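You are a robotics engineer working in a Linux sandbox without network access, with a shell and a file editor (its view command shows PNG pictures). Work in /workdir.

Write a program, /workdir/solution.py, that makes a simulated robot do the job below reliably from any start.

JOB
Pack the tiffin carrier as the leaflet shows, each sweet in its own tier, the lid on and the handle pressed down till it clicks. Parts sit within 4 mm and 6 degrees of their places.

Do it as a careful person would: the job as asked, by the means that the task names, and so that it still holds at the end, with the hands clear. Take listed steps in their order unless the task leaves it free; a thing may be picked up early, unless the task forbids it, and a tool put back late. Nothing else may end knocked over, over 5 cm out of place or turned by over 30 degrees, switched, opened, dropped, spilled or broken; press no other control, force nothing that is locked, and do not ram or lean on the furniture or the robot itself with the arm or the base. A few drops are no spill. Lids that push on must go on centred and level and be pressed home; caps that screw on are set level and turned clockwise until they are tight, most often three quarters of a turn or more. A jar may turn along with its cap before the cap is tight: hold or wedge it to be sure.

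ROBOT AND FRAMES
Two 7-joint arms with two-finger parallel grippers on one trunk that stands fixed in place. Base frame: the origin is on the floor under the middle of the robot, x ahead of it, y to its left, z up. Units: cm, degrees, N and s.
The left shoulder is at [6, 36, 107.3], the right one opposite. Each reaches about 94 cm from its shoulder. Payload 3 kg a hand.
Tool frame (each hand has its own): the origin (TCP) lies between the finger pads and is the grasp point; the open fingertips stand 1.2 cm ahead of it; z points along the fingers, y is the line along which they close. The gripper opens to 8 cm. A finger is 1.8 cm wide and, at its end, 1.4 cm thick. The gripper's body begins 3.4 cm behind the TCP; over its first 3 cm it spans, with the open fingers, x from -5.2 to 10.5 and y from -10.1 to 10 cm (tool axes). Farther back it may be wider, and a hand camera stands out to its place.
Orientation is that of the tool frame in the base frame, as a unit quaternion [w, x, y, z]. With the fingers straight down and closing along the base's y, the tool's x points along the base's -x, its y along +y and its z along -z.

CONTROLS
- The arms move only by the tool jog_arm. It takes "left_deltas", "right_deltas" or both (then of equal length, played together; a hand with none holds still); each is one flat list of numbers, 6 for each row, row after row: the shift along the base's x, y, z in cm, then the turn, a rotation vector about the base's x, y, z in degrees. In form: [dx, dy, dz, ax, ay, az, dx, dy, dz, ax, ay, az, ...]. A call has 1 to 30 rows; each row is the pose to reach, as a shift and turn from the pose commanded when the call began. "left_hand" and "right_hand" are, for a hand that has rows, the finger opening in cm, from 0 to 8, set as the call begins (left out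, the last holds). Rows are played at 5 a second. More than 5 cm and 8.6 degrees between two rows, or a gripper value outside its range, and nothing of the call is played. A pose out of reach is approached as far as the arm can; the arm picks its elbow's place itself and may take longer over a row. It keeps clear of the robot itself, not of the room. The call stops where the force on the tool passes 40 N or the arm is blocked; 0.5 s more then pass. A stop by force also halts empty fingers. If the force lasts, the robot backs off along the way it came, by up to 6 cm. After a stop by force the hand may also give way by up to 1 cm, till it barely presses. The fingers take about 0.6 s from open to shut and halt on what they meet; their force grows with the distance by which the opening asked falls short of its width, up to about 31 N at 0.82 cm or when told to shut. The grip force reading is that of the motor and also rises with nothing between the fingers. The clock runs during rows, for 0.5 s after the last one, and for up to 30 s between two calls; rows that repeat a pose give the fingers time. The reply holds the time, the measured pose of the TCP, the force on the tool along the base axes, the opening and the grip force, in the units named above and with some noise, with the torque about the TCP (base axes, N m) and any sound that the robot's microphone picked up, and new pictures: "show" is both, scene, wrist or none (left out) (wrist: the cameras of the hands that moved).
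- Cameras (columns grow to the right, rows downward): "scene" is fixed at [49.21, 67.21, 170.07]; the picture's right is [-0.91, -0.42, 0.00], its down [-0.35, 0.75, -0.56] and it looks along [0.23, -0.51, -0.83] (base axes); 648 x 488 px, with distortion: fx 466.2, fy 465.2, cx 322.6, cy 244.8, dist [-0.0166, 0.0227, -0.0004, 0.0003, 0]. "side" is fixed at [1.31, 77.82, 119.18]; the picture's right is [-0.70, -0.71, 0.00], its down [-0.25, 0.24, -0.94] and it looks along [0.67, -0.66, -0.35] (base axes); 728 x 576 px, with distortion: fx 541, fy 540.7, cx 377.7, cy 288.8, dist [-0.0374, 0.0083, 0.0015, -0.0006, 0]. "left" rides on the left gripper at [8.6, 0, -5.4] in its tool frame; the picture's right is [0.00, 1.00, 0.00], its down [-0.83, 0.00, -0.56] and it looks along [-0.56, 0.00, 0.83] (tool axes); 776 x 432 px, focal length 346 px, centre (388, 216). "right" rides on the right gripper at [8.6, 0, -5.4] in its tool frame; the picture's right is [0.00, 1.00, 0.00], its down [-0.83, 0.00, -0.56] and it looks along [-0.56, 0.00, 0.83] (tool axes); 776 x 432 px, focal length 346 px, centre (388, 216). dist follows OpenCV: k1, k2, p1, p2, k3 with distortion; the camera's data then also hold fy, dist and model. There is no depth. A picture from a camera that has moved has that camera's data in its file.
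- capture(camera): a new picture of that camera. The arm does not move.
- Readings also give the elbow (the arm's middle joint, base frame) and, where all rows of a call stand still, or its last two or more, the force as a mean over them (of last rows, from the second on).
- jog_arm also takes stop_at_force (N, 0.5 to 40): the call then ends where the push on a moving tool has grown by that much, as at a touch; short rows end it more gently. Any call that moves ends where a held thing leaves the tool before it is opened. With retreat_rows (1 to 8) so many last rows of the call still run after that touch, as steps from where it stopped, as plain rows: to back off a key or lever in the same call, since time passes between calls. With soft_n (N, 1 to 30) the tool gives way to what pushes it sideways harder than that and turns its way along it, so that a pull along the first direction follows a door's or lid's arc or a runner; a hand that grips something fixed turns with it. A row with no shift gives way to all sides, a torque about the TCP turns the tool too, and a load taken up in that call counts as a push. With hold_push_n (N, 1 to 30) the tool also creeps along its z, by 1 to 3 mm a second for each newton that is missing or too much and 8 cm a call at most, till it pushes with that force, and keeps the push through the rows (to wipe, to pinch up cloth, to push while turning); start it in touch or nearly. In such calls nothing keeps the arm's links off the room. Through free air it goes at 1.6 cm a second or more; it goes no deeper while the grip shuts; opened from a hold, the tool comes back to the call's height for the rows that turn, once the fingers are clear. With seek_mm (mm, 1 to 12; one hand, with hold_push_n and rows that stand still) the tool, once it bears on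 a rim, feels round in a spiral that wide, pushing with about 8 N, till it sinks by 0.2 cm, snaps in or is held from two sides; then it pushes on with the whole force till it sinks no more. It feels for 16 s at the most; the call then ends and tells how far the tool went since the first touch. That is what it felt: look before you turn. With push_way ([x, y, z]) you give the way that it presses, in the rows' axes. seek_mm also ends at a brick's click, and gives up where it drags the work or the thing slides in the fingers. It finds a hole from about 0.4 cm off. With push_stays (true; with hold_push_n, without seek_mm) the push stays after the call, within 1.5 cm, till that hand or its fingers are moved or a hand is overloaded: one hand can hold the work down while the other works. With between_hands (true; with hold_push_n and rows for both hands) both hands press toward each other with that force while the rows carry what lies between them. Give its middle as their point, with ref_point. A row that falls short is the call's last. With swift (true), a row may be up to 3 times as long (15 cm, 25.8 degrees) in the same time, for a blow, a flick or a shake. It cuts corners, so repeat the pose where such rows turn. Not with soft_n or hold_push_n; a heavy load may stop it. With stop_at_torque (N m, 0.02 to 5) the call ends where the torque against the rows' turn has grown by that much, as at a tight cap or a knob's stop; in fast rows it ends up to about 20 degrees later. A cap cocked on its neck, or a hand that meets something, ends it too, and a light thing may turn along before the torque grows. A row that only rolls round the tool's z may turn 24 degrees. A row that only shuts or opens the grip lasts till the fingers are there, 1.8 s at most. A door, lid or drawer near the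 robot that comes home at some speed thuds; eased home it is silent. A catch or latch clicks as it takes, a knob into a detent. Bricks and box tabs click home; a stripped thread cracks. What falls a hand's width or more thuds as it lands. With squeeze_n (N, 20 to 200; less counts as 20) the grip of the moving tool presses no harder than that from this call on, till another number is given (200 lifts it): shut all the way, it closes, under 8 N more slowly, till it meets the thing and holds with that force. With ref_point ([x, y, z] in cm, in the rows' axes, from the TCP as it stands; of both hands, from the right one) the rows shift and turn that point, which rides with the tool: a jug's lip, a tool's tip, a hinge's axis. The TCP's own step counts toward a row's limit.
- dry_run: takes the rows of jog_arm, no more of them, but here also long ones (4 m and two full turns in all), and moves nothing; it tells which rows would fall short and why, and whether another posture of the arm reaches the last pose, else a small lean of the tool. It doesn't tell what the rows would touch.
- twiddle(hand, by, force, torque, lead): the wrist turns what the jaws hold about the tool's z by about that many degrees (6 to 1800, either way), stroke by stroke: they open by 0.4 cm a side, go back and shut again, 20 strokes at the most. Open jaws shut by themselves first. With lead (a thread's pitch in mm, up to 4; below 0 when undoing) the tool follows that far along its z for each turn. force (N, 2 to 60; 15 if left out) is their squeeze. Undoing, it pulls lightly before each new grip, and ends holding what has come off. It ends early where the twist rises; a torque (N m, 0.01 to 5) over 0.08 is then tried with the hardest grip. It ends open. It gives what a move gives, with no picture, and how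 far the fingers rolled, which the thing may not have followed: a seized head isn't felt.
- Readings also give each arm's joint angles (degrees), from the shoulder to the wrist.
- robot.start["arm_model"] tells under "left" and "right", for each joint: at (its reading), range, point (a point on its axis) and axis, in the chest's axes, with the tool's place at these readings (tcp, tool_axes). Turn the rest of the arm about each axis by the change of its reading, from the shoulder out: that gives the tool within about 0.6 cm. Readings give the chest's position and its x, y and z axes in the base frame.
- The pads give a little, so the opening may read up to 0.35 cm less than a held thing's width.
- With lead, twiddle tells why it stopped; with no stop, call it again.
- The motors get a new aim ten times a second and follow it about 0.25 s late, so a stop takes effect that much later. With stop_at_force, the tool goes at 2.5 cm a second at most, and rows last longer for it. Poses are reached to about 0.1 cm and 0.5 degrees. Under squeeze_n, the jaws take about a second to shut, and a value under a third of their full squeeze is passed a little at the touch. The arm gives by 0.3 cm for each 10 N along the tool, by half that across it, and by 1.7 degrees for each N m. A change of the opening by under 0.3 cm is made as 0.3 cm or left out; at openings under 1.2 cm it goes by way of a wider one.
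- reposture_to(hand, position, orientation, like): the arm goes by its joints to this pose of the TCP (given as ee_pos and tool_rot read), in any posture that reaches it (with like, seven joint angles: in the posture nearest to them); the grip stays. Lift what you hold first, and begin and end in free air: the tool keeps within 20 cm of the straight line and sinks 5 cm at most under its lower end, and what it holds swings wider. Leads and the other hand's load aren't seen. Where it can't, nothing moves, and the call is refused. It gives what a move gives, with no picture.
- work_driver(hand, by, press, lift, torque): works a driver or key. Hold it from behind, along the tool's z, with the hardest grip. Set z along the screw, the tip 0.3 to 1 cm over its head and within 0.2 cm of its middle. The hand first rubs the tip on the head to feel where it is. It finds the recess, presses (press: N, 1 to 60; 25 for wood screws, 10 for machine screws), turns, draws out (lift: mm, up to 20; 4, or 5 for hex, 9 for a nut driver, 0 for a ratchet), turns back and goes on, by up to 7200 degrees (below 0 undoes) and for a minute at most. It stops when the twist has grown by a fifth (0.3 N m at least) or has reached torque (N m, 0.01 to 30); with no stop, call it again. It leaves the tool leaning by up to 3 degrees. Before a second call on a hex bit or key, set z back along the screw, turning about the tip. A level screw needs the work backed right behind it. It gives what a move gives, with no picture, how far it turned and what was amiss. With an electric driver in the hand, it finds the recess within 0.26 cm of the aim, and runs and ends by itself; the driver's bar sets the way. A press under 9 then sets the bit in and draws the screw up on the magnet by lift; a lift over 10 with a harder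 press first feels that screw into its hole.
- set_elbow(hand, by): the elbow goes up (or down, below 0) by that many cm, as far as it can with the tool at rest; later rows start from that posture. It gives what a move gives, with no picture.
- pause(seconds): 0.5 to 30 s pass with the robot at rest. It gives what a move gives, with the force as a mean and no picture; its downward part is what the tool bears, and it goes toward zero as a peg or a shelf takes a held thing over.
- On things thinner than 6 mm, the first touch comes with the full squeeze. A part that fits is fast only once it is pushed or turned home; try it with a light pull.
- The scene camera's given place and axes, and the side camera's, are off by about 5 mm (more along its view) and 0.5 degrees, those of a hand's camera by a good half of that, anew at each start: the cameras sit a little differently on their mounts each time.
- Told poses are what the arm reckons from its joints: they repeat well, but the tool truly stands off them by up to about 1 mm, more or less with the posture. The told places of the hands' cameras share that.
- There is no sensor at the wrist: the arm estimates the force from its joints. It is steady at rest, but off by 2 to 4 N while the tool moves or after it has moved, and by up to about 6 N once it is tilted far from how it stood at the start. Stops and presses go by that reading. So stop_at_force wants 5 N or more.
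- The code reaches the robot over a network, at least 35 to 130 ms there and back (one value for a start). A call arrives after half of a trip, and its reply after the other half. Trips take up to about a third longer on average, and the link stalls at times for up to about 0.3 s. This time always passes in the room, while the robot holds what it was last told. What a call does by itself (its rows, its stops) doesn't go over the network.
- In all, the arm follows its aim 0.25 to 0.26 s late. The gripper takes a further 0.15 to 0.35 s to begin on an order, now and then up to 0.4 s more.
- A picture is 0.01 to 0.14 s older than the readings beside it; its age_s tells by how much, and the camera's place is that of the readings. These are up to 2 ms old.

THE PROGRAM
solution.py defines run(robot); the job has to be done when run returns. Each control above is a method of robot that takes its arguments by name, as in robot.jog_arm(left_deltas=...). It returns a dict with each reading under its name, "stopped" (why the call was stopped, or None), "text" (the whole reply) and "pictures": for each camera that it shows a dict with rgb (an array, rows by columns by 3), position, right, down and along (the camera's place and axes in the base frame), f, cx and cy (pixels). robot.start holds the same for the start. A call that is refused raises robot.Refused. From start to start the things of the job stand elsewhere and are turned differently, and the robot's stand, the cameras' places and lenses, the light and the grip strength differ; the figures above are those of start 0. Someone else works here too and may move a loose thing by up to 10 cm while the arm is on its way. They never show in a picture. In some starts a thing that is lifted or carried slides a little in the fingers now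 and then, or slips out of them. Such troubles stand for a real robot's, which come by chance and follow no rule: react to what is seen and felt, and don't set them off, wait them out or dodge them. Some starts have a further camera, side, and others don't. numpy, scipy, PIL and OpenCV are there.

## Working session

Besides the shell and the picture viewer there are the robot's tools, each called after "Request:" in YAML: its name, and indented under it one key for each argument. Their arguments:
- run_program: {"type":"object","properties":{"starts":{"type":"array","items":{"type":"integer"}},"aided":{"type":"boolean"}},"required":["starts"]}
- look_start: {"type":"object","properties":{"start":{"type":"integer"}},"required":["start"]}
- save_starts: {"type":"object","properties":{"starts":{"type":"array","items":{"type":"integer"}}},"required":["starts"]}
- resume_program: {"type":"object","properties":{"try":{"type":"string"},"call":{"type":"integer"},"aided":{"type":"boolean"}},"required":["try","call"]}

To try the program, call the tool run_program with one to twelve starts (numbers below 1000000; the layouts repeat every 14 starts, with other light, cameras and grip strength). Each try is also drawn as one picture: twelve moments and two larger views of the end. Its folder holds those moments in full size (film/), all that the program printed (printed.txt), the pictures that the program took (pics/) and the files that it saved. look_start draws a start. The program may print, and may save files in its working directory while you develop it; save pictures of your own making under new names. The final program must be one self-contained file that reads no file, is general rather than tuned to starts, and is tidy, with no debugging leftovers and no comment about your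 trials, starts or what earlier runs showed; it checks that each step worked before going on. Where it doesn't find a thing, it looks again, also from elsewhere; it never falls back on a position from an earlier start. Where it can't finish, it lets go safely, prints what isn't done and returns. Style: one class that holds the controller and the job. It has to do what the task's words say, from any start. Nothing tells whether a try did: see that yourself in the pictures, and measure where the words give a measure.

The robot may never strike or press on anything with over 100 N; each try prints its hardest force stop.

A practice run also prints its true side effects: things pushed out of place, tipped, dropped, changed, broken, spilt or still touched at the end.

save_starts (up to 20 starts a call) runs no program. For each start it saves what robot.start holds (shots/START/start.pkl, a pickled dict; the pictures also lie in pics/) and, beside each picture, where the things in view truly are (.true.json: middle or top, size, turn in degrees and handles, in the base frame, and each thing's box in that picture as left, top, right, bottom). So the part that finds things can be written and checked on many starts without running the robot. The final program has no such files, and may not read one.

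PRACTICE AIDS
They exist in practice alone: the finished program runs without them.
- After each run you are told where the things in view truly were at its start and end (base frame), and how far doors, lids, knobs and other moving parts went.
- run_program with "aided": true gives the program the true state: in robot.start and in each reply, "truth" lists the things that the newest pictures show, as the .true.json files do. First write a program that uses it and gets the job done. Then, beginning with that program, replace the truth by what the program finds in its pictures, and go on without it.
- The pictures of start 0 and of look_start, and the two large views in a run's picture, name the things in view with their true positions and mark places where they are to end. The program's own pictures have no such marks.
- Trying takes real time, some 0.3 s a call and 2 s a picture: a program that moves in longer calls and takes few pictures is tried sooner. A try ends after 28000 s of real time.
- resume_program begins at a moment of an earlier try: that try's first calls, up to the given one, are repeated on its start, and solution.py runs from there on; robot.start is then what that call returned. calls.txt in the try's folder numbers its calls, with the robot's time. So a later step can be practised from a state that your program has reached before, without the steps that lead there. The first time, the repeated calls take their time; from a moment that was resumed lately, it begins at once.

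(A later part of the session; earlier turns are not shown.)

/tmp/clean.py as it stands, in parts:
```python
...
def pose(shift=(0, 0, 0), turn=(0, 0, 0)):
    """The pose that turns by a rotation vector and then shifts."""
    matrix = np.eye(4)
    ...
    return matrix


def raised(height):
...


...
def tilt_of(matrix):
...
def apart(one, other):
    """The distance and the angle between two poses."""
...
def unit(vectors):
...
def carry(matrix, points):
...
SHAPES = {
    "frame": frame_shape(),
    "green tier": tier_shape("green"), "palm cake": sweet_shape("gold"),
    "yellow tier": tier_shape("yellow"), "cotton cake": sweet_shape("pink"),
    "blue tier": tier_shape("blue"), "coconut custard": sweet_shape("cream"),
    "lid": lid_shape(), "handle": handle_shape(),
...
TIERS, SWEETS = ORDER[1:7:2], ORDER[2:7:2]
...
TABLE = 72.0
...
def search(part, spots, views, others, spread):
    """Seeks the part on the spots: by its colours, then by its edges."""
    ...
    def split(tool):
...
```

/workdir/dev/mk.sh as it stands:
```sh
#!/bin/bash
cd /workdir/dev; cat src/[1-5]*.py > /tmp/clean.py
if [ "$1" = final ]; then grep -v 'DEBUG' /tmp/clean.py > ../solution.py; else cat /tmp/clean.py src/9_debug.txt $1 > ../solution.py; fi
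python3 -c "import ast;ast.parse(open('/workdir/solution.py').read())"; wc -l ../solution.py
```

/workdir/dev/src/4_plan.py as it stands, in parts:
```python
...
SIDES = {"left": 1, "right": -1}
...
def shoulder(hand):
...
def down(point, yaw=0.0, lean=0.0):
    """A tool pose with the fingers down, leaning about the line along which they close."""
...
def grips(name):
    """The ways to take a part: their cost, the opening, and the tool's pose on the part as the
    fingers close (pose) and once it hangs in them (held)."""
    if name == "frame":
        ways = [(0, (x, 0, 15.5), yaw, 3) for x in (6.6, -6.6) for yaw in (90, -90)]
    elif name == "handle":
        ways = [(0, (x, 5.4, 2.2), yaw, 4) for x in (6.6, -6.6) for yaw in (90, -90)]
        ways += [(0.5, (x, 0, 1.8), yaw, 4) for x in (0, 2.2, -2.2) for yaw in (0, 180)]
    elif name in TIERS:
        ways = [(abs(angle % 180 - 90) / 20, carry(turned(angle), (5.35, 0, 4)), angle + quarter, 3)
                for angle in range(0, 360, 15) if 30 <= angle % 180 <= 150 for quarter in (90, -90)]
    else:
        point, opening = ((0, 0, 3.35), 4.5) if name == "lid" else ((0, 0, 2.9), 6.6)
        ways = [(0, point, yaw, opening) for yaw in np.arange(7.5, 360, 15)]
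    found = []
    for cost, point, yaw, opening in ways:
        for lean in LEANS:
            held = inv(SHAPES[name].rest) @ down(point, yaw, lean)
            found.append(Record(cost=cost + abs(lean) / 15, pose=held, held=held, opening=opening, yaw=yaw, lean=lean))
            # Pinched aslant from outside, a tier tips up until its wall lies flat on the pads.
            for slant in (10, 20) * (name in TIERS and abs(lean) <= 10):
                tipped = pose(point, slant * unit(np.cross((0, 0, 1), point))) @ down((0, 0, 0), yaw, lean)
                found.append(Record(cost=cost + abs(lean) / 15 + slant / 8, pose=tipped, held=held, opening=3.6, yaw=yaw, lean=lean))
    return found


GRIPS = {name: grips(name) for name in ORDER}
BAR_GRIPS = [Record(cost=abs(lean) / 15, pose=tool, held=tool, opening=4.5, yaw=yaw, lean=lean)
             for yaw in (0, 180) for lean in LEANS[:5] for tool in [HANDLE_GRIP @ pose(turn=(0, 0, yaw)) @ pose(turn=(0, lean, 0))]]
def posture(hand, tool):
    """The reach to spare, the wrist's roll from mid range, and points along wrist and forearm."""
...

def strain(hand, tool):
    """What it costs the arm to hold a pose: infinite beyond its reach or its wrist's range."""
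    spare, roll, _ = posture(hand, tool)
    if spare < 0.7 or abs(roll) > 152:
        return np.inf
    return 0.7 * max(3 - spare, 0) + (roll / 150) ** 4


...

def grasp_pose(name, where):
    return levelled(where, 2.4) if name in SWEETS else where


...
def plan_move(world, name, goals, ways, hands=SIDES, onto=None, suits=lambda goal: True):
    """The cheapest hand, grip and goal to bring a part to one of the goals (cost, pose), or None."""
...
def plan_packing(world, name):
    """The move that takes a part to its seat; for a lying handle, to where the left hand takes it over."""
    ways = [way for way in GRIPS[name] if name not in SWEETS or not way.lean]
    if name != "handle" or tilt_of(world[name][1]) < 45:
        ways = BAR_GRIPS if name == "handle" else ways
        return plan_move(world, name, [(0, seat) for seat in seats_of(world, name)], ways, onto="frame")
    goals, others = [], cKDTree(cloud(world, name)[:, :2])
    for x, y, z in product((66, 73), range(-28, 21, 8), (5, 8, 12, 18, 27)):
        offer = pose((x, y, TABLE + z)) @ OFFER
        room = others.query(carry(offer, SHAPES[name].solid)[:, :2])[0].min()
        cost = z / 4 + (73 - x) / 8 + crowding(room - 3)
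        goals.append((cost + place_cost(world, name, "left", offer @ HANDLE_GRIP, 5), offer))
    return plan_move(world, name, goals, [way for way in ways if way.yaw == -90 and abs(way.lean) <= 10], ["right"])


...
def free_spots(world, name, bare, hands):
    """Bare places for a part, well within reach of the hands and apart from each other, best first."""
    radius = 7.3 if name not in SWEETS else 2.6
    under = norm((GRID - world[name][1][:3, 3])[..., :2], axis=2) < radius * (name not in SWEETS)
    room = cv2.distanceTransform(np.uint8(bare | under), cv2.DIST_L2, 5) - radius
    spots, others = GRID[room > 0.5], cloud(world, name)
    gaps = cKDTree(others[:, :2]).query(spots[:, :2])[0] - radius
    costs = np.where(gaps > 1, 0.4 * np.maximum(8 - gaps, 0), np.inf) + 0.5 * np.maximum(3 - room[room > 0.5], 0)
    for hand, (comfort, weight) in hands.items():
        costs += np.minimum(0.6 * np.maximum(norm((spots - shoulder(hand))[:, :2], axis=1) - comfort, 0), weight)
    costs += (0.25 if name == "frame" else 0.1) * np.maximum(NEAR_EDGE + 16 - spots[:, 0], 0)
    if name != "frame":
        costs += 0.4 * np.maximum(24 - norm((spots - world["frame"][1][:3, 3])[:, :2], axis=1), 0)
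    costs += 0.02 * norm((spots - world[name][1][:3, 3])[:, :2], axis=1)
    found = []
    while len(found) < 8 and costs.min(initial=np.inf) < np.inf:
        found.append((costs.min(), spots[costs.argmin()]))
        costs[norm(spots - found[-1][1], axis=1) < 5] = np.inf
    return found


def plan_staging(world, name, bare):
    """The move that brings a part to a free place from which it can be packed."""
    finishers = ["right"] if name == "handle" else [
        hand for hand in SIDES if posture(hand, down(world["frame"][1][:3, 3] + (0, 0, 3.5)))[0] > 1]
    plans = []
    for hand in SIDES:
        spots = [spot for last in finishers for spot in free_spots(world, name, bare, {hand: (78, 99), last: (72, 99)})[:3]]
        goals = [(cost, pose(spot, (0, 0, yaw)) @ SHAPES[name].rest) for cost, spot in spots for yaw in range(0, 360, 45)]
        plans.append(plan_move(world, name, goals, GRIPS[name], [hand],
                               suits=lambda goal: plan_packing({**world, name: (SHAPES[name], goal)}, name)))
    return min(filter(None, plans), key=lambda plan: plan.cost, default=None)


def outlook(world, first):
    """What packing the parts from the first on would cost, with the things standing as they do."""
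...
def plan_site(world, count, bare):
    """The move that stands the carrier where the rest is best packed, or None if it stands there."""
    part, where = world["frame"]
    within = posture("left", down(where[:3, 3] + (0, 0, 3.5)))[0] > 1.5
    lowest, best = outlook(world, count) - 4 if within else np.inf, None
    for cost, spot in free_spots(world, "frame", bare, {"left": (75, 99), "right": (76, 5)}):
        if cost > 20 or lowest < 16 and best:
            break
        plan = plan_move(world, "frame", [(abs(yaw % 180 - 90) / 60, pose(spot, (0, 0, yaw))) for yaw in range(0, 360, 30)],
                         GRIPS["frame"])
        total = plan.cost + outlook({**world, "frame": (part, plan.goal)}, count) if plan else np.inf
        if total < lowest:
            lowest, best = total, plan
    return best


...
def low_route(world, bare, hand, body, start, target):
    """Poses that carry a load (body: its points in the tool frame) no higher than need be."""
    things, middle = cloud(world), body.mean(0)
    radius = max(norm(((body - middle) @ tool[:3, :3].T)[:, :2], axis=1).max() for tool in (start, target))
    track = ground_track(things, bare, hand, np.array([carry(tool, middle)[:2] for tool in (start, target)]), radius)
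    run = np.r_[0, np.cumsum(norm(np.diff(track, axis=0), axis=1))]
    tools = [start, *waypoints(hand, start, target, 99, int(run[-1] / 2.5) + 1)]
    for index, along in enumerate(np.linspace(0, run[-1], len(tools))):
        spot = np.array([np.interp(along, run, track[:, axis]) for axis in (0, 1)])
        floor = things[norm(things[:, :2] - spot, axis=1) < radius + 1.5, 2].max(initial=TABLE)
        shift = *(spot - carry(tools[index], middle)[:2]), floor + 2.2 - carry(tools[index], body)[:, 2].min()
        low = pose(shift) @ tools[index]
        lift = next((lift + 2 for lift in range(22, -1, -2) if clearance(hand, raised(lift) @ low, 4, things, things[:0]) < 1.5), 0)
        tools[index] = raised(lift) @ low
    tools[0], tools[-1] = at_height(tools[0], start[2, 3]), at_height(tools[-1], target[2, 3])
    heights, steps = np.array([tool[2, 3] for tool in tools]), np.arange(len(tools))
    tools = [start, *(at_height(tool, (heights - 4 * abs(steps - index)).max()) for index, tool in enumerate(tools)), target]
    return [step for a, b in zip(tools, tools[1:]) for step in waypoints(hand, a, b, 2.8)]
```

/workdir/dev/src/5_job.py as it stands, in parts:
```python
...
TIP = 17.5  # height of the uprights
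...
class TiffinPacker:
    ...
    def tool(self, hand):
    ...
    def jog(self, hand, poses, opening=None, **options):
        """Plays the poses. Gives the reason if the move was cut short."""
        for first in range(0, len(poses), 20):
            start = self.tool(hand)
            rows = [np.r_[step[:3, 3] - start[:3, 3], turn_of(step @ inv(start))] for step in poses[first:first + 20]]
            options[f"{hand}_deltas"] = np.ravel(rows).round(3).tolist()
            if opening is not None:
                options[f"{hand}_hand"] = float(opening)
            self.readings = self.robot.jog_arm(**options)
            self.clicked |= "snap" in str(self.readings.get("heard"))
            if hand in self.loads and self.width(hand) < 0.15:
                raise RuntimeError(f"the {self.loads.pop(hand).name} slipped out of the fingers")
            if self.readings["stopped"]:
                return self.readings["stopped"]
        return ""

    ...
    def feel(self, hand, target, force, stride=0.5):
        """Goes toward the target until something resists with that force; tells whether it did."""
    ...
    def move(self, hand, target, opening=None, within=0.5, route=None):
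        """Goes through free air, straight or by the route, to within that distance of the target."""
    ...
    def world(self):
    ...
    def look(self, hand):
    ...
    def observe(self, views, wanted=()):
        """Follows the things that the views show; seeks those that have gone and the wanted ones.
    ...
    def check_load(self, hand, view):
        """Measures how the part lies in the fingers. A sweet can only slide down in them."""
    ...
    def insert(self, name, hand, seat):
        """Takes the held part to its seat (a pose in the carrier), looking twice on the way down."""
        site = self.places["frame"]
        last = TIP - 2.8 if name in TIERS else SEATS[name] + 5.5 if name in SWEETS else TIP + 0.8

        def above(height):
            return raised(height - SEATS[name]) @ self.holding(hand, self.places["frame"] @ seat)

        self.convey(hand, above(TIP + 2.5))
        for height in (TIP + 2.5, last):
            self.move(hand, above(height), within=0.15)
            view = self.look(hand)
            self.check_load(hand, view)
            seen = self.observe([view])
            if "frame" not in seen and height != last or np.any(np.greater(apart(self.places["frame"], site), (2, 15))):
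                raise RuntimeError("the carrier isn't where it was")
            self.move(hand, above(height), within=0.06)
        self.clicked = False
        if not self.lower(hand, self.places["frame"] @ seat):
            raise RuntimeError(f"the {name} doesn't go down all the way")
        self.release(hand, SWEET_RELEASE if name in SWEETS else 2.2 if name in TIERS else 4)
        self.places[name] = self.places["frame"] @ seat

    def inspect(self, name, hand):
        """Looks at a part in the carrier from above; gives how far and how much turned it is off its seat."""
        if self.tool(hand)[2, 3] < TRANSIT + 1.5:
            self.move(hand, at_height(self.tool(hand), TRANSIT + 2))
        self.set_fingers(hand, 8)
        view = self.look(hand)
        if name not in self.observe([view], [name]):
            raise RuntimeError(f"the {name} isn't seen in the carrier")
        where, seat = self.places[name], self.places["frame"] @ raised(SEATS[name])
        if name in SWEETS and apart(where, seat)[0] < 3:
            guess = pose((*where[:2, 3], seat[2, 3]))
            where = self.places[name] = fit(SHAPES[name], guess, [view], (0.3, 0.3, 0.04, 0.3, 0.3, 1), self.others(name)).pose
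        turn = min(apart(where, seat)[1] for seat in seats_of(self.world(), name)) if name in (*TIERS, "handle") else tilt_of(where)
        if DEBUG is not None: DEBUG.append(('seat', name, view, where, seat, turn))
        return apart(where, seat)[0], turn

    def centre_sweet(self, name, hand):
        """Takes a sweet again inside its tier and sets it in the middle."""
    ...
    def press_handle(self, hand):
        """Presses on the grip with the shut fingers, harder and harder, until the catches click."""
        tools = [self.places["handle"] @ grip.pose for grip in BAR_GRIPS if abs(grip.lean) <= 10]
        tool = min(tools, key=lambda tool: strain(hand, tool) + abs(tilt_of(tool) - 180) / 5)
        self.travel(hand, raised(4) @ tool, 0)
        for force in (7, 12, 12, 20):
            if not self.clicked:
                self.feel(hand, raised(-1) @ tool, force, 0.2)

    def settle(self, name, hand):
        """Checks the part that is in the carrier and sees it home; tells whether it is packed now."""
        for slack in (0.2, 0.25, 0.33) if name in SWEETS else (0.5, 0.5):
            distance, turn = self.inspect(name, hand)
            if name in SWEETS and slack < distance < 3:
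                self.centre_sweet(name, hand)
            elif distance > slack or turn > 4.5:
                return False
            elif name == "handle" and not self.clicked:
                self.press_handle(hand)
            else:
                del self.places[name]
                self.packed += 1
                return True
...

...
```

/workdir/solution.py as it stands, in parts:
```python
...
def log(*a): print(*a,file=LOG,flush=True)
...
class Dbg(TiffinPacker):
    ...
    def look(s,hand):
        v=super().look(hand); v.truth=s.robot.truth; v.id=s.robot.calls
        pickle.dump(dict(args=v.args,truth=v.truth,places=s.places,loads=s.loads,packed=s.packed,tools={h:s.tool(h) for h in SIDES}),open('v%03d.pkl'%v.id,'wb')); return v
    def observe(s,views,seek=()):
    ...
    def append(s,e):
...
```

```bash
cd /workdir/dev && python3 - <<'EOF'
import re
def sub(f,a,b,n=1):
    s=open(f).read(); assert s.count(a)>=1,(f,a); open(f,'w').write(s.replace(a,b) if n==0 else s.replace(a,b,n))
P='src/4_plan.py'; J='src/5_job.py'
sub(P,"for slant in (10, 20) * (name in TIERS and abs(lean) <= 10):","for slant in (10, 20, 30) * (name in TIERS and abs(lean) <= 10):")
sub(P,'''def grasp_pose(name, where):''','''def grips_of(name, where):
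    return BAR_GRIPS if name == "handle" and tilt_of(where) < 45 else GRIPS[name]


def grasp_pose(name, where):''')
sub(P,'''    ways = [way for way in GRIPS[name] if name not in SWEETS or not way.lean]
    if name != "handle" or tilt_of(world[name][1]) < 45:
        ways = BAR_GRIPS if name == "handle" else ways
''','''    ways = [way for way in grips_of(name, world[name][1]) if name not in SWEETS or not way.lean]
    if tilt_of(world[name][1]) < 45:
''')
sub(P,'''    finishers = ["right"] if name == "handle" else [
        hand for hand in SIDES if posture(hand, down(world["frame"][1][:3, 3] + (0, 0, 3.5)))[0] > 1]
''','''    where, rest, finishers = world[name][1], SHAPES[name].rest, ["right"]
    if tilt_of(where) < 45:
        rest, finishers = np.eye(4), [hand for hand in SIDES if reach_into(world["frame"][1], hand) > 1]
''')
sub(P,'''pose(spot, (0, 0, yaw)) @ SHAPES[name].rest) for cost, spot in spots for yaw in range(0, 360, 45)]
        plans.append(plan_move(world, name, goals, GRIPS[name], [hand],''','''pose(spot, (0, 0, yaw)) @ rest) for cost, spot in spots for yaw in range(0, 360, 45)]
        plans.append(plan_move(world, name, goals, grips_of(name, where), [hand],''')
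sub(P,'''    within = posture("left", down(where[:3, 3] + (0, 0, 3.5)))[0] > 1.5
    lowest, best = outlook(world, count) - 4 if within else np.inf, None
''','''    lowest, best = outlook(world, count) - 4 if reach_into(where, "left") > 1.5 else np.inf, None
''')
sub(P,'''def strain(hand, tool):''','''def reach_into(site, hand):
    """The reach that the hand has to spare at the bottom of a carrier that stands there."""
    return posture(hand, down(carry(site, (0, 0, 3.5))))[0]


def strain(hand, tool):''')
sub(P,'''    if name != "frame":
        costs += 0.4''','''    costs += 0.25 * np.maximum(spots[:, 1] - 60, 0)
    if name != "frame":
        costs += 0.4''')
sub(P,'''        spot = np.array([np.interp(along, run, track[:, axis]) for axis in (0, 1)])
        floor = things[norm(things[:, :2] - spot, axis=1) < radius + 1.5, 2].max(initial=TABLE)
        shift = *(spot - carry(tools[index], middle)[:2]), floor + 2.2 - carry(tools[index], body)[:, 2].min()
        low = pose(shift) @ tools[index]
''','''        spot = np.array([np.interp(along, run, track[:, axis]) for axis in (0, 1)])
        bottom = [*carry(tools[index], middle)[:2], carry(tools[index], body)[:, 2].min()]
        overreach = 0.7 - posture(hand, pose(np.r_[spot, TABLE + 2.2] - bottom) @ tools[index])[0]
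        spot += max(overreach, 0) * unit(shoulder(hand)[:2] - spot)
        floor = things[norm(things[:, :2] - spot, axis=1) < radius + 1.5, 2].max(initial=TABLE)
        low = pose(np.r_[spot, floor + 2.2] - bottom) @ tools[index]
''')
sub(J,'''            start = self.tool(hand)
            rows = [np.r_''','''            start = self.tool(hand)
            if first and apart(start, poses[first - 1])[0] > 0.5:
                break
            rows = [np.r_''')
sub(J,'''        for height in (TIP + 2.5, last):
            self.move(hand, above(height), within=0.15)
            view = self.look(hand)
            self.check_load(hand, view)
            seen = self.observe([view])
            if "frame" not in seen and height != last or np.any(np.greater(apart(self.places["frame"], site), (2, 15))):
                raise RuntimeError("the carrier isn't where it was")
''','''        for height in (TIP + 2.5, last):
            self.move(hand, above(height), within=0.15)
            view = self.look(hand)
            self.check_load(hand, view)
            seen = self.observe([view])
            if "frame" not in seen and height != last:  # the load may hide it
                self.move(hand, pose(9 * unit((shoulder(hand) - site[:3, 3]) * (1, 1, 0))) @ self.tool(hand))
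                seen = self.observe([self.look(hand)])
            if "frame" not in seen and height != last or np.any(np.greater(apart(self.places["frame"], site), (2, 15))):
                raise RuntimeError("the carrier isn't where it was")
''')
sub(J,'''gives how far and how much turned it is off its seat."""''','''gives how far aside, up and turned it is from its seat."""''')
sub(J,'''        return apart(where, seat)[0], turn
''','''        return norm((where - seat)[:2, 3]), (where - seat)[2, 3], turn
''')
sub(J,'''        for force in (7, 12, 12, 20):
            if not self.clicked:
                self.feel(hand, raised(-1) @ tool, force, 0.2)
''','''        for force, stride in ((7, 0.3), (14, 0.2), (22, 0.2), (30, 0.2), (38, 0.4)):
            if not self.clicked:
                self.feel(hand, raised(-1) @ tool, force, stride)
''')
sub(J,'''        for slack in (0.2, 0.25, 0.33) if name in SWEETS else (0.5, 0.5):
            distance, turn = self.inspect(name, hand)
            if name in SWEETS and slack < distance < 3:
                self.centre_sweet(name, hand)
            elif distance > slack or turn > 4.5:
                return False
''','''        for slack in (0.2, 0.25, 0.33) if name in SWEETS else (1.0,) if name in TIERS else (0.5, 0.5):
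            aside, up, turn = self.inspect(name, hand)
            if name in SWEETS and slack < aside < 3 and abs(up) < 0.4:
                self.centre_sweet(name, hand)
            elif aside > slack or abs(up) > 0.4 or turn > 4.5:
                return False
''')
sub('src/9_debug.txt',"packed=s.packed,tools","packed=s.packed,bare=s.bare,tools")
EOF
(OMP_NUM_THREADS=1 python3 t5.py 0 > /tmp/t50.txt &  OMP_NUM_THREADS=1 python3 t5.py 1 > /tmp/t51.txt; wait); cat /tmp/t50.txt /tmp/t51.txt
```

```text
0 [0/5] Fl(71,3,89)l0 gre l2[17/30] pal r1[15/26] yel l1[19/19] cot l1[16/17] blu r3l-10[16/16] coc r1[14/20] lid l0[14/27] han r4l10[3/14][20/26][ 66. -28.  80.] 1/2s
2 Fstay gre l1[16/21] pal [0/7]Sr(60,-13)>l1[17/28] yel l0[12/15] cot l1[14/16] blu l4l-20[15/17] coc l1[13/25] lid l0[13/24] han r6l-10[5/16][20/41][ 73. -20.  84.] 5/6s
4 [0/18] Fl(62,16,89)l0 gre l1[12/28] pal r1[18/31] yel l0[17/25] cot l1[15/19] blu r2[17/23] coc r1[15/28] lid l0[14/24] han r3l10[3/21][17/26][ 73. -12.  80.] 1/2s
6 [16/28] Fl(66,64,89)l0 gre l2[16/24] pal l2[12/49] yel l0[15/22] cot l1[15/30] blu l5l10[16/48 SP-0.7] coc l1[16/34] lid l0[14/14] han r4l10[5/30][16/41][ 73. -12.  80.] 5/6s
8 [0/19] Fl(75,24,89)l0 gre l1[16/16] pal l1[20/30] yel l0[13/14] cot l1[16/20] blu l2[14/19] coc [0/18]Sr(58,9)>l1[15/18] lid l0[14/24] han r4l10[3/18][19/26][ 73. -12.  80.] 4/5s
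10 [0/11] Fl(64,14,89)l0 gre l1[19/25] pal r1[14/27] yel l0[14/14] cot l1[12/15] blu r2[14/21] coc r1[17/28] lid l0[15/25] han [0/16]Sr(73,-39)>r3l10[4/18][20/25][ 73. -12.  80.] 4/5s
12 Fstay gre l5l10[14/25] pal [2/22]Sr(72,3)>l2[16/22] yel l0[16/19] cot l1[14/20] blu r8l20[14/25] coc [0/11]Sr(70,3)>l1[14/18] lid l0[13/18] han [0/10]Sr(77,-27)>r4l10[5/31][19/33][ 73. -12.  80.] 5/7s
1 [0/4] Fl(68,8,89)l0 gre l1[18/28] pal r1[15/26] yel l0[15/24] cot l1[15/18] blu r3l-10[14/16] coc l1[15/16] lid l0[14/26] han r4[5/14][24/24][ 73. -20.  84.] 1/2s
3 [0/5] Fl(76,7,89)l0 gre l3l10[15/20] pal [10/36]Sl(73,46)>l1[15/26] yel l0[15/20] cot l1[13/14] blu r1[16/16] coc l1[12/16] lid l2l-20[15/28] han r4l10[3/12][18/25][ 66. -28.  80.] 6/7s
5 [9/25] Fl(67,61,89)l0 gre l1[17/22] pal l1[18/34] yel l0[15/24] cot l1[17/42] blu l4l-10[15/37] coc [0/21]Sr(65,7)>l1[18/34] lid l4l30[24/33] han r3l10[4/16][16/41][ 73. -12.  80.] 5/6s
7 [9/15] Fl(72,42,89)l0 gre l2[16/17] pal l1[17/25] yel l0[13/14] cot l1[16/23] blu l5l-10[14/29 SP-1.2] coc l1[15/30] lid l1l-10[13/14] han r6l10[5/31][15/31][ 73. -12.  80.] 4/5s
9 [0/12] Fl(75,7,89)l0 gre l3[15/25] pal l2[11/12] yel l0[13/14] cot l2[17/19] blu r4l10[21/22] coc l1[14/16] lid l0[14/25] han r4l10[3/15][18/25][ 66. -28.  80.] 5/7s
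11 [13/19] Fl(64,48,89)l0 gre l3[15/24] pal l1[18/30] yel l0[21/22] cot l1[18/26] blu l5l-20[14/39] coc l2[14/28] lid l0[13/13] han r3l10[3/18][15/33][ 73. -12.  80.] 6/7s
13 Fstay gre l1[14/15] pal [4/37]Sl(78,40)>l1[12/26] yel l0[12/18] cot l1[15/16] blu l2[14/16] coc l1[13/14] lid l1l-10[13/26] han r4l-10[5/16][18/22][ 73. -20.  84.] 5/6s
```

```bash
cd /workdir/dev && ./mk.sh && cat > chk.py <<'EOF'
import sys,glob,re,pickle,numpy as np
for d in sorted(glob.glob('/workdir/runs/%s_*'%sys.argv[1]),key=lambda d:int(d.split('start')[1])):
    L=open(d+'/log.txt').read().split('\n'); print('==',d[14:],open(d+'/printed.txt').read().strip().split('\n')[-1],'picks',sum(l.startswith('PICK') for l in L),'centrings',sum('SEAT' in l for l in L)-9)
    for l in L:
        if l.startswith('TROUBLE') or 'TRUE-MOVE' in l and len(sys.argv)>2 or 'snap' in l or 'Error' in l or 'thud' in l: print('   ',l[:150])
        m=re.search(r'w 4.5 (\S+) (\S+)',l)
        if m and float(m[2])>7: print('    hard',l[:12],m[1],m[2])
EOF
```

```text
1359 ../solution.py
```

Request:
run_program:
  starts: [2,3,4,7,8,9,10,11,12,13]
  aided: true

```text
start 2: the program ran to its end; ended at 537 s after 412 calls; force stops 0; side effects: none; picture: runs/017_start2/film.png
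truly, at the start (base frame, cm): tiffin frame middle [82.5, 24.8, 80.7], turned 26.0 degrees; green tiffin tier middle [81.2, 59.3, 74.6], turned 71.0 degrees; palm cake middle [71.2, -18.1, 73.6], turned 16.0 degrees; yellow tiffin tier middle [71.4, 41.3, 74.6], turned 168.0 degrees; cotton cake middle [65.0, 20.9, 74.4], turned -179.0 degrees; blue tiffin tier middle [83.7, 5.9, 74.6], turned -31.0 degrees; coconut custard middle [58.9, -1.8, 73.6], turned -68.0 degrees; tiffin lid middle [63.7, 63.3, 73.8], turned -72.0 degrees; tiffin handle middle [90.3, -14.6, 73.3], turned 140.0 degrees; sweets board middle [65.9, 10.1, 72.4], turned -76.0 degrees
truly, at the end (base frame, cm): tiffin frame middle [82.6, 25.0, 80.7], turned 27.0 degrees; green tiffin tier middle [82.6, 25.1, 74.9], turned 27.0 degrees; palm cake middle [82.6, 25.2, 74.5], turned 51.0 degrees; yellow tiffin tier middle [82.6, 25.1, 79.7], turned -153.0 degrees; cotton cake middle [82.5, 25.1, 79.3], turned 180.0 degrees; blue tiffin tier middle [82.6, 25.1, 84.5], turned 27.0 degrees; coconut custard middle [82.5, 25.2, 84.1], turned -45.0 degrees; tiffin lid middle [82.6, 25.1, 88.3], turned -105.0 degrees; tiffin handle middle [82.6, 25.0, 91.5], turned 27.0 degrees
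Trouble: the palm cake slipped out of the fingers.
The carrier is packed and its handle has clicked.
t 537.5 calls 412 packed 9

start 3: the program ran to its end; ended at 505 s after 381 calls; force stops 0; side effects: none; picture: runs/017_start3/film.png
truly, at the start (base frame, cm): tiffin frame middle [80.9, 12.3, 80.7], turned -84.0 degrees; green tiffin tier middle [84.9, 32.8, 74.6], turned -174.0 degrees; palm cake middle [66.0, -19.3, 74.1], turned 74.0 degrees; yellow tiffin tier middle [65.6, 31.6, 74.6], turned -24.0 degrees; cotton cake middle [66.6, 16.9, 73.6], turned -112.0 degrees; blue tiffin tier middle [82.0, -8.0, 74.6], turned -23.0 degrees; coconut custard middle [58.8, 18.6, 73.6], turned 89.0 degrees; tiffin lid middle [86.5, 56.3, 73.8], turned 140.0 degrees; tiffin handle middle [79.7, -23.0, 73.3], turned 170.0 degrees; sweets board middle [64.6, -6.8, 72.4], turned -85.0 degrees
truly, at the end (base frame, cm): tiffin frame middle [74.9, 6.9, 80.7], turned -91.0 degrees; green tiffin tier middle [74.9, 6.9, 74.9], turned -90.0 degrees; palm cake middle [74.8, 6.8, 74.5], turned -23.0 degrees; yellow tiffin tier middle [74.9, 6.9, 79.7], turned -90.0 degrees; cotton cake middle [74.9, 6.7, 79.3], turned -143.0 degrees; blue tiffin tier middle [74.9, 6.8, 84.5], turned -91.0 degrees; coconut custard middle [74.9, 6.9, 84.1], turned 104.0 degrees; tiffin lid middle [74.8, 6.9, 88.3], turned 79.0 degrees; tiffin handle middle [74.9, 6.9, 91.5], turned -91.0 degrees
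Trouble: the handle slipped out of the fingers.
The carrier is packed and its handle has clicked.
t 504.8 calls 381 packed 9

start 4: the program ran to its end; ended at 528 s after 401 calls; force stops 0; side effects: none; picture: runs/017_start4/film.png
truly, at the start (base frame, cm): tiffin frame middle [83.0, 14.7, 80.7], turned 151.0 degrees; green tiffin tier middle [87.6, 38.8, 74.6], turned 74.0 degrees; palm cake middle [74.7, -31.9, 73.6], turned 152.0 degrees; yellow tiffin tier middle [65.8, 34.5, 74.6], turned 4.0 degrees; cotton cake middle [59.9, -9.9, 74.4], turned 47.0 degrees; blue tiffin tier middle [86.7, -7.3, 74.6], turned 105.0 degrees; coconut custard middle [74.9, -22.6, 73.6], turned 96.0 degrees; tiffin lid middle [70.8, 52.0, 73.8], turned -179.0 degrees; tiffin handle middle [71.8, -3.6, 73.3], turned 87.0 degrees; sweets board middle [61.5, -2.7, 72.4], turned -91.0 degrees
truly, at the end (base frame, cm): tiffin frame middle [63.1, 16.0, 80.7], turned -90.0 degrees; green tiffin tier middle [63.1, 16.0, 74.9], turned -90.0 degrees; palm cake middle [63.1, 15.9, 74.5], turned -159.0 degrees; yellow tiffin tier middle [63.1, 16.0, 79.7], turned -90.0 degrees; cotton cake middle [63.0, 16.1, 79.3], turned 150.0 degrees; blue tiffin tier middle [63.1, 16.0, 84.5], turned 89.0 degrees; coconut custard middle [63.1, 16.0, 84.1], turned 165.0 degrees; tiffin lid middle [63.1, 16.0, 88.3], turned 148.0 degrees; tiffin handle middle [63.1, 16.0, 91.5], turned -91.0 degrees
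Trouble: the palm cake slipped out of the fingers.
Trouble: the palm cake slipped out of the fingers.
Trouble: the coconut custard isn't where it was.
Trouble: the lid slipped out of the fingers.
The carrier is packed and its handle has clicked.
t 527.7 calls 401 packed 9

start 7: the program ran to its end; ended at 409 s after 270 calls; force stops 0; side effects: none; picture: runs/017_start7/film.png
truly, at the start (base frame, cm): tiffin frame middle [83.4, 18.8, 80.7], turned -110.0 degrees; green tiffin tier middle [85.2, 37.1, 74.6], turned 20.0 degrees; palm cake middle [63.1, 5.2, 73.6], turned -22.0 degrees; yellow tiffin tier middle [66.2, 29.1, 74.6], turned -68.0 degrees; cotton cake middle [71.6, 13.2, 73.6], turned 92.0 degrees; blue tiffin tier middle [87.0, -2.4, 74.6], turned -89.0 degrees; coconut custard middle [65.2, -10.0, 74.4], turned -42.0 degrees; tiffin lid middle [70.0, 55.9, 73.8], turned 119.0 degrees; tiffin handle middle [90.1, -20.8, 73.3], turned 1.0 degrees; sweets board middle [68.7, -12.4, 72.4], turned -79.0 degrees
truly, at the end (base frame, cm): tiffin frame middle [71.9, 71.1, 80.7], turned -90.0 degrees; green tiffin tier middle [71.9, 71.1, 74.9], turned 90.0 degrees; palm cake middle [72.0, 71.0, 74.5], turned 177.0 degrees; yellow tiffin tier middle [71.9, 71.0, 79.7], turned -90.0 degrees; cotton cake middle [72.6, 68.5, 79.3], turned 150.0 degrees; blue tiffin tier middle [87.0, -2.4, 74.6], turned -89.0 degrees; coconut custard middle [65.2, -10.0, 74.4], turned -42.0 degrees; tiffin lid middle [70.0, 55.9, 73.8], turned 119.0 degrees; tiffin handle middle [90.1, -20.8, 73.3], turned 1.0 degrees
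Trouble: the green tier slipped out of the fingers.
Trouble: the palm cake isn't where it was.
Trouble: the cotton cake can't be reached in its tier.
Trouble: the cotton cake can't be reached in its tier.
Trouble: the cotton cake can't be reached in its tier.
Trouble: the cotton cake can't be reached in its tier.
Trouble: the cotton cake can't be reached in its tier.
Trouble: the cotton cake can't be reached in its tier.
Trouble: the cotton cake can't be reached in its tier.
Trouble: the cotton cake can't be reached in its tier.
Trouble: the cotton cake can't be reached in its tier.
Trouble: the cotton cake can't be reached in its tier.
Not packed: cotton cake, blue tier, coconut custard, lid, handle.
t 408.5 calls 270 packed 4

start 8: the program ran to its end; ended at 499 s after 391 calls; force stops 0; side effects: none; picture: runs/017_start8/film.png
truly, at the start (base frame, cm): tiffin frame middle [82.8, 16.9, 80.7], turned 146.0 degrees; green tiffin tier middle [79.8, 39.8, 74.6], turned 156.0 degrees; palm cake middle [60.3, 19.3, 73.6], turned 69.0 degrees; yellow tiffin tier middle [62.3, 35.6, 74.6], turned 101.0 degrees; cotton cake middle [58.8, 2.9, 74.1], turned -121.0 degrees; blue tiffin tier middle [81.5, -1.6, 74.6], turned -91.0 degrees; coconut custard middle [71.9, -25.2, 73.6], turned -157.0 degrees; tiffin lid middle [80.0, 57.0, 73.8], turned -109.0 degrees; tiffin handle middle [85.2, -22.1, 73.3], turned -116.0 degrees; sweets board middle [64.5, -5.0, 72.4], turned -90.0 degrees
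truly, at the end (base frame, cm): tiffin frame middle [70.9, 13.1, 80.7], turned -91.0 degrees; green tiffin tier middle [70.9, 13.1, 74.9], turned 89.0 degrees; palm cake middle [70.8, 13.1, 74.5], turned -6.0 degrees; yellow tiffin tier middle [70.9, 13.0, 79.7], turned 89.0 degrees; cotton cake middle [70.8, 13.0, 79.3], turned -164.0 degrees; blue tiffin tier middle [70.9, 13.0, 84.5], turned -90.0 degrees; coconut custard middle [70.7, 13.2, 84.1], turned -52.0 degrees; tiffin lid middle [70.8, 13.0, 88.3], turned -155.0 degrees; tiffin handle middle [70.9, 13.1, 91.5], turned -91.0 degrees
Trouble: the coconut custard slipped out of the fingers.
The carrier is packed and its handle has clicked.
t 498.6 calls 391 packed 9

start 9: the program ran to its end; ended at 491 s after 333 calls; force stops 0; side effects: none; picture: runs/017_start9/film.png
truly, at the start (base frame, cm): tiffin frame middle [81.2, 12.1, 80.7], turned -20.0 degrees; green tiffin tier middle [82.9, 48.9, 74.6], turned 53.0 degrees; palm cake middle [63.9, 4.4, 73.6], turned -104.0 degrees; yellow tiffin tier middle [64.2, 17.5, 74.6], turned 101.0 degrees; cotton cake middle [84.1, 28.1, 73.6], turned 39.0 degrees; blue tiffin tier middle [83.1, -6.7, 74.6], turned -175.0 degrees; coconut custard middle [57.5, -5.5, 73.6], turned -110.0 degrees; tiffin lid middle [64.9, 45.3, 73.8], turned -29.0 degrees; tiffin handle middle [78.1, -23.5, 73.3], turned -138.0 degrees; sweets board middle [64.5, -10.0, 72.4], turned -90.0 degrees
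truly, at the end (base frame, cm): tiffin frame middle [72.0, 69.9, 80.7], turned 90.0 degrees; green tiffin tier middle [72.1, 69.9, 74.9], turned 89.0 degrees; palm cake middle [72.1, 70.0, 74.5], turned 74.0 degrees; yellow tiffin tier middle [72.1, 70.0, 79.7], turned 90.0 degrees; cotton cake middle [72.1, 70.0, 79.3], turned 112.0 degrees; blue tiffin tier middle [72.1, 70.0, 84.5], turned -90.0 degrees; coconut custard middle [72.0, 70.0, 84.1], turned -110.0 degrees; tiffin lid middle [72.0, 70.0, 88.3], turned -15.0 degrees; tiffin handle middle [72.0, 69.9, 91.5], turned -90.0 degrees
Trouble: the blue tier slipped out of the fingers.
The carrier is packed and its handle has clicked.
t 490.7 calls 333 packed 9

start 10: the program ran to its end; ended at 481 s after 342 calls; force stops 0; side effects: none; picture: runs/017_start10/film.png
truly, at the start (base frame, cm): tiffin frame middle [66.1, 7.8, 80.7], turned -154.0 degrees; green tiffin tier middle [85.9, 32.8, 74.6], turned -133.0 degrees; palm cake middle [67.2, -24.3, 74.4], turned -167.0 degrees; yellow tiffin tier middle [64.5, 30.7, 74.6], turned 106.0 degrees; cotton cake middle [80.6, 18.9, 73.6], turned -113.0 degrees; blue tiffin tier middle [86.2, -8.6, 74.6], turned 135.0 degrees; coconut custard middle [76.2, -26.5, 73.6], turned -65.0 degrees; tiffin lid middle [66.4, 51.5, 73.8], turned -4.0 degrees; tiffin handle middle [91.0, -28.6, 73.3], turned -147.0 degrees; sweets board middle [64.2, -14.9, 72.4], turned -87.0 degrees
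truly, at the end (base frame, cm): tiffin frame middle [66.1, 7.8, 80.7], turned -153.0 degrees; green tiffin tier middle [66.1, 7.8, 74.9], turned -153.0 degrees; palm cake middle [66.1, 7.7, 74.5], turned -132.0 degrees; yellow tiffin tier middle [66.1, 7.8, 79.7], turned 26.0 degrees; cotton cake middle [66.1, 7.8, 79.4], turned -56.0 degrees; blue tiffin tier middle [66.2, 7.8, 84.5], turned 27.0 degrees; coconut custard middle [66.2, 7.8, 84.1], turned -130.0 degrees; tiffin lid middle [66.1, 7.8, 88.3], turned -38.0 degrees; tiffin handle middle [66.1, 7.8, 91.5], turned -153.0 degrees
The carrier is packed and its handle has clicked.
t 481.3 calls 342 packed 9

start 11: the program ran to its end; ended at 658 s after 487 calls; force stops 0; side effects: none; picture: runs/017_start11/film.png
truly, at the start (base frame, cm): tiffin frame middle [75.6, 15.6, 80.7], turned -82.0 degrees; green tiffin tier middle [90.4, 23.9, 74.6], turned -93.0 degrees; palm cake middle [61.1, 2.8, 74.1], turned -87.0 degrees; yellow tiffin tier middle [67.6, 33.6, 74.6], turned 13.0 degrees; cotton cake middle [63.7, 18.6, 73.6], turned -6.0 degrees; blue tiffin tier middle [78.7, -9.1, 74.6], turned 177.0 degrees; coconut custard middle [77.0, 1.6, 73.6], turned 81.0 degrees; tiffin lid middle [77.7, 52.9, 73.8], turned -75.0 degrees; tiffin handle middle [76.9, -27.9, 73.3], turned 116.0 degrees; sweets board middle [64.5, -10.0, 72.4], turned -90.0 degrees
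truly, at the end (base frame, cm): tiffin frame middle [65.1, 68.9, 80.7], turned -89.0 degrees; green tiffin tier middle [65.2, 69.0, 74.9], turned -90.0 degrees; palm cake middle [65.1, 68.9, 74.5], turned 47.0 degrees; yellow tiffin tier middle [65.2, 69.0, 79.7], turned -89.0 degrees; cotton cake middle [65.3, 68.9, 79.3], turned 10.0 degrees; blue tiffin tier middle [65.2, 69.0, 84.5], turned 91.0 degrees; coconut custard middle [65.2, 68.9, 84.1], turned -12.0 degrees; tiffin lid middle [65.2, 69.0, 88.3], turned -64.0 degrees; tiffin handle middle [65.1, 68.9, 91.5], turned -89.0 degrees
Trouble: the coconut custard slipped out of the fingers.
Trouble: the coconut custard isn't where it was.
Trouble: the coconut custard slipped out of the fingers.
Trouble: the handle slipped out of the fingers.
Trouble: the handle slipped out of the fingers.
The carrier is packed and its handle has clicked.
t 657.7 calls 487 packed 9

start 12: the program ran to its end; ended at 620 s after 427 calls; force stops 0; side effects: none; picture: runs/017_start12/film.png
truly, at the start (base frame, cm): tiffin frame middle [65.0, 27.8, 80.7], turned -30.0 degrees; green tiffin tier middle [91.7, 30.4, 74.6], turned -87.0 degrees; palm cake middle [68.6, -33.7, 73.6], turned -34.0 degrees; yellow tiffin tier middle [63.3, 5.8, 74.6], turned -85.0 degrees; cotton cake middle [78.5, 13.0, 73.6], turned -46.0 degrees; blue tiffin tier middle [88.3, -8.4, 74.6], turned -24.0 degrees; coconut custard middle [70.5, -16.6, 74.2], turned -49.0 degrees; tiffin lid middle [76.6, 52.1, 73.8], turned -150.0 degrees; tiffin handle middle [84.0, -25.5, 73.3], turned -22.0 degrees; sweets board middle [65.4, -14.9, 72.4], turned -90.0 degrees
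truly, at the end (base frame, cm): tiffin frame middle [65.0, 27.7, 80.7], turned -29.0 degrees; green tiffin tier middle [65.1, 27.7, 74.9], turned -29.0 degrees; palm cake middle [65.0, 27.7, 74.5], turned -77.0 degrees; yellow tiffin tier middle [65.1, 27.7, 79.7], turned -29.0 degrees; cotton cake middle [65.1, 27.6, 79.3], turned 30.0 degrees; blue tiffin tier middle [65.1, 27.7, 84.5], turned -28.0 degrees; coconut custard middle [65.0, 27.8, 84.1], turned 11.0 degrees; tiffin lid middle [65.1, 27.7, 88.3], turned -165.0 degrees; tiffin handle middle [65.0, 27.7, 91.5], turned -29.0 degrees
Trouble: the green tier isn't where it was.
Trouble: the palm cake slipped out of the fingers.
The carrier is packed and its handle has clicked.
t 620.4 calls 427 packed 9

start 13: the program ran to its end; ended at 531 s after 397 calls; force stops 0; side effects: none; picture: runs/017_start13/film.png
truly, at the start (base frame, cm): tiffin frame middle [78.6, 12.2, 80.7], turned 47.0 degrees; green tiffin tier middle [82.8, 31.8, 74.6], turned -144.0 degrees; palm cake middle [58.3, -25.1, 74.0], turned 174.0 degrees; yellow tiffin tier middle [64.1, 32.8, 74.6], turned -112.0 degrees; cotton cake middle [64.4, 0.7, 73.6], turned 74.0 degrees; blue tiffin tier middle [77.7, -11.4, 74.6], turned -108.0 degrees; coconut custard middle [62.3, 11.5, 73.6], turned -7.0 degrees; tiffin lid middle [83.5, 54.7, 73.8], turned -96.0 degrees; tiffin handle middle [91.1, -30.9, 73.3], turned 140.0 degrees; sweets board middle [64.5, -15.0, 72.4], turned -90.0 degrees
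truly, at the end (base frame, cm): tiffin frame middle [78.7, 12.1, 80.7], turned 47.0 degrees; green tiffin tier middle [78.7, 12.1, 74.9], turned -133.0 degrees; palm cake middle [78.6, 12.2, 74.5], turned -140.0 degrees; yellow tiffin tier middle [78.7, 12.1, 79.7], turned -133.0 degrees; cotton cake middle [78.7, 12.1, 79.3], turned 99.0 degrees; blue tiffin tier middle [78.7, 12.1, 84.5], turned -133.0 degrees; coconut custard middle [78.8, 12.1, 84.1], turned -65.0 degrees; tiffin lid middle [78.7, 12.1, 88.3], turned -153.0 degrees; tiffin handle middle [78.7, 12.1, 91.5], turned -133.0 degrees
Trouble: the cotton cake slipped out of the fingers.
Trouble: the cotton cake slipped out of the fingers.
The carrier is packed and its handle has clicked.
t 530.5 calls 397 packed 9
```

```bash
cd /workdir/dev
python3 chk.py 017; grep -A32 'PICK.*cotton' ../runs/017_start7/log.txt | cut -c1-170
```

```text
== 017_start2 t 537.5 calls 412 packed 9 picks 10 centrings 3
    hard    c83 t131  3.87 14.1
    TROUBLE c86 the palm cake slipped out of the fingers
       c407 t531 l [82.68, 25.4, 96.43] F [3.5, 0.8, 4.6] w None 0.0 30.7 stopped in row 12 (left hand): the force on t snap
== 017_start3 t 504.8 calls 381 packed 9 picks 11 centrings 1
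    TROUBLE c336 the handle slipped out of the fingers
       c376 t497 r [74.66, 6.79, 96.55] F [-0.3, 0.6, -0.8] w None 0.0 32.0 stopped in row 10 (right hand): the force on  snap
== 017_start4 t 527.7 calls 401 packed 9 picks 13 centrings 0
    hard    c84 t130  3.81 11.3
    TROUBLE c87 the palm cake slipped out of the fingers
    hard    c103 t154 3.81 11.0
    TROUBLE c106 the palm cake slipped out of the fingers
    TROUBLE c259 the coconut custard isn't where it was
    TROUBLE c312 the lid slipped out of the fingers
       c396 t522 l [63.16, 15.89, 96.46] F [0.4, 1.7, 2.2] w None 0.0 32.6 stopped in row 8 (left hand): the force on th snap
== 017_start7 t 408.5 calls 270 packed 4 picks 7 centrings 4
    TROUBLE c50 the green tier slipped out of the fingers
    TROUBLE c94 the palm cake isn't where it was
    hard    c111 t173 3.95 14.6
       c186 t280 l [71.81, 70.97, 87.29] F [-0.8, 0.4, -0.4] w None 4.47 0.0  thud
    TROUBLE c196 the cotton cake can't be reached in its tier
    TROUBLE c204 the cotton cake can't be reached in its tier
    TROUBLE c212 the cotton cake can't be reached in its tier
    TROUBLE c220 the cotton cake can't be reached in its tier
    TROUBLE c228 the cotton cake can't be reached in its tier
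    TROUBLE c236 the cotton cake can't be reached in its tier
    TROUBLE c244 the cotton cake can't be reached in its tier
    TROUBLE c252 the cotton cake can't be reached in its tier
    TROUBLE c260 the cotton cake can't be reached in its tier
    TROUBLE c268 the cotton cake can't be reached in its tier
== 017_start8 t 498.6 calls 391 packed 9 picks 11 centrings 1
    hard    c84 t130  3.94 13.6
    hard    c239 t310 3.94 13.4
    TROUBLE c242 the coconut custard slipped out of the fingers
    hard    c282 t361 3.88 11.7
       c386 t492 l [71.0, 12.94, 96.48] F [-0.7, -0.4, 1.5] w None 0.0 25.3 stopped in row 9 (left hand): the force on th snap
== 017_start9 t 490.7 calls 333 packed 9 picks 10 centrings 0
    TROUBLE c181 the blue tier slipped out of the fingers
       c328 t484 l [72.13, 70.0, 96.49] F [1.0, -0.2, 3.3] w None 0.0 29.7 stopped in row 9 (left hand): the force on th snap
== 017_start10 t 481.3 calls 342 packed 9 picks 10 centrings 0
    hard    c156 t230 3.85 15.1
       c336 t472 l [66.22, 7.73, 96.53] F [0.7, -1.3, 1.5] w None 0.0 33.1 stopped in row 8 (left hand): the force on th snap
== 017_start11 t 657.7 calls 487 packed 9 picks 14 centrings 3
    TROUBLE c252 the coconut custard slipped out of the fingers
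    TROUBLE c263 the coconut custard isn't where it was
    TROUBLE c282 the coconut custard slipped out of the fingers
    TROUBLE c413 the handle slipped out of the fingers
    TROUBLE c444 the handle slipped out of the fingers
       c482 t650 l [65.15, 68.94, 96.5] F [0.6, 0.4, 3.3] w None 0.0 31.0 stopped in row 8 (left hand): the force on th snap
== 017_start12 t 620.4 calls 427 packed 9 picks 13 centrings 1
    TROUBLE c24 the green tier isn't where it was
    TROUBLE c106 the palm cake slipped out of the fingers
       c422 t615 l [65.21, 27.73, 96.47] F [-1.9, -0.3, 2.1] w None 0.0 33.9 stopped in row 8 (left hand): the force on th snap
== 017_start13 t 530.5 calls 397 packed 9 picks 11 centrings 1
    TROUBLE c164 the cotton cake slipped out of the fingers
    hard    c181 t266 3.86 12.5
    TROUBLE c184 the cotton cake slipped out of the fingers
       c392 t523 l [78.75, 12.14, 96.42] F [0.5, -1.3, 1.0] w None 0.0 26.9 stopped in row 9 (left hand): the force on th snap
PICK c163 cotton cake left cost 0.9 lean 0 yaw 247.5 slant 0 from [71.49 13.06 72.05] to [71.85 71.01 77.72]
  obs c167 cotton cake err[-0.1  -0.06  0.15] yaw0.0 tilt2.1/0  
  obs c169 cotton cake err[-0.1  -0.08  0.18] yaw0.0 tilt2.7/0  
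   c174 t264 l [71.51, 13.22, 74.98] F [-0.9, -0.3, 0.5] w None 6.59 0.1  
   c175 t265 l [71.5, 13.23, 74.99] F [-0.9, -0.3, 0.2] w 5.2 5.21 0.0  
   c176 t266 l [71.5, 13.22, 74.99] F [-1.0, 0.0, 0.2] w 4.85 4.83 1.0 stopped in row 1 (left hand): the held thing  
   c177 t267 l [71.51, 13.21, 75.01] F [-0.9, 0.0, 0.2] w 4.5 4.26 3.6 stopped in row 1 (left hand): the held thing  
  load c179 cotton cake sup 0.88/0.88 n32 d [ 0.02 -0.    0.27] [ 0.2 -0.5  0. ] err[-0.22 -0.4  -0.13] yaw0.0 tilt2.9/0
  conveyed c179-181 8s
  load c183 cotton cake sup 1.00/1.00 n32 d [ 0.02 -0.01  0.82] [ 0.2 -0.5  0. ] err[ 0.24 -0.38 -0.16] yaw0.0 tilt3.7/1
  obs c183 frame err[-0.1  -0.1   0.05] yaw-0.1 tilt0.0/0  
   c186 t280 l [71.81, 70.97, 87.29] F [-0.8, 0.4, -0.4] w None 4.47 0.0  thud
  load c187 cotton cake sup 0.65/0.65 n40 d [ 0.02 -0.    1.55] [-0.   0.3 -0. ] err[-0.79  2.47  4.1 ] yaw0.0 tilt3.5/0
  obs c187 frame err[-0.06 -0.11  0.05] yaw-0.2 tilt0.0/0  
   c192 t286 l [71.89, 70.94, 83.33] F [0.3, 0.0, 0.7] w None 4.47 0.1  
  lowered [ 0.01 -0.02  0.07]
   c193 t287 l [71.89, 70.95, 83.3] F [0.3, 0.3, 0.6] w 5.4 5.38 0.0  
   c195 t290 l [71.89, 70.96, 100.01] F [-0.7, -0.8, -0.6] w 8.0 7.98 0.0  
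  obs c196 cotton cake err[-0.1   0.06  0.25] yaw0.0 tilt0.7/0 MOVED ['cotton cake 2.5'] 
  SEAT c196 cotton cake [ 0.77 -2.58  0.  ] 0.0 err[-0.02 -0.09  0.07] yaw0.0 tilt0.0/0 true [ 0.7 -2.6  5.7]
TROUBLE c196 the cotton cake can't be reached in its tier
   c203 t304 l [71.85, 70.88, 99.99] F [-1.2, -0.6, -0.2] w 8.0 7.98 0.1  
  obs c204 cotton cake err[ 0.02 -0.1  -0.02] yaw0.0 tilt0.5/0  
  SEAT c204 cotton cake [ 0.76 -2.59  0.  ] 0.0 err[-0.01 -0.08  0.07] yaw0.0 tilt0.0/0 true [ 0.7 -2.6  5.7]
TROUBLE c204 the cotton cake can't be reached in its tier
   c211 t315 l [71.96, 71.27, 100.02] F [-1.1, -0.5, -1.2] w 8.0 7.98 0.0  
  obs c212 cotton cake err[ 0.02 -0.12 -0.  ] yaw0.0 tilt0.5/0  
  SEAT c212 cotton cake [ 0.76 -2.59  0.  ] 0.0 err[-0.03 -0.1   0.07] yaw0.0 tilt0.0/0 true [ 0.7 -2.6  5.7]
TROUBLE c212 the cotton cake can't be reached in its tier
   c219 t327 l [71.74, 70.92, 99.97] F [-1.3, 0.2, 0.6] w 8.0 7.98 0.0  
  obs c220 cotton cake err[-0.02 -0.12  0.08] yaw0.0 tilt0.3/0  
  SEAT c220 cotton cake [ 0.76 -2.6   0.  ] 0.0 err[-0.01 -0.12  0.07] yaw0.0 tilt0.0/0 true [ 0.7 -2.6  5.7]
TROUBLE c220 the cotton cake can't be reached in its tier
```

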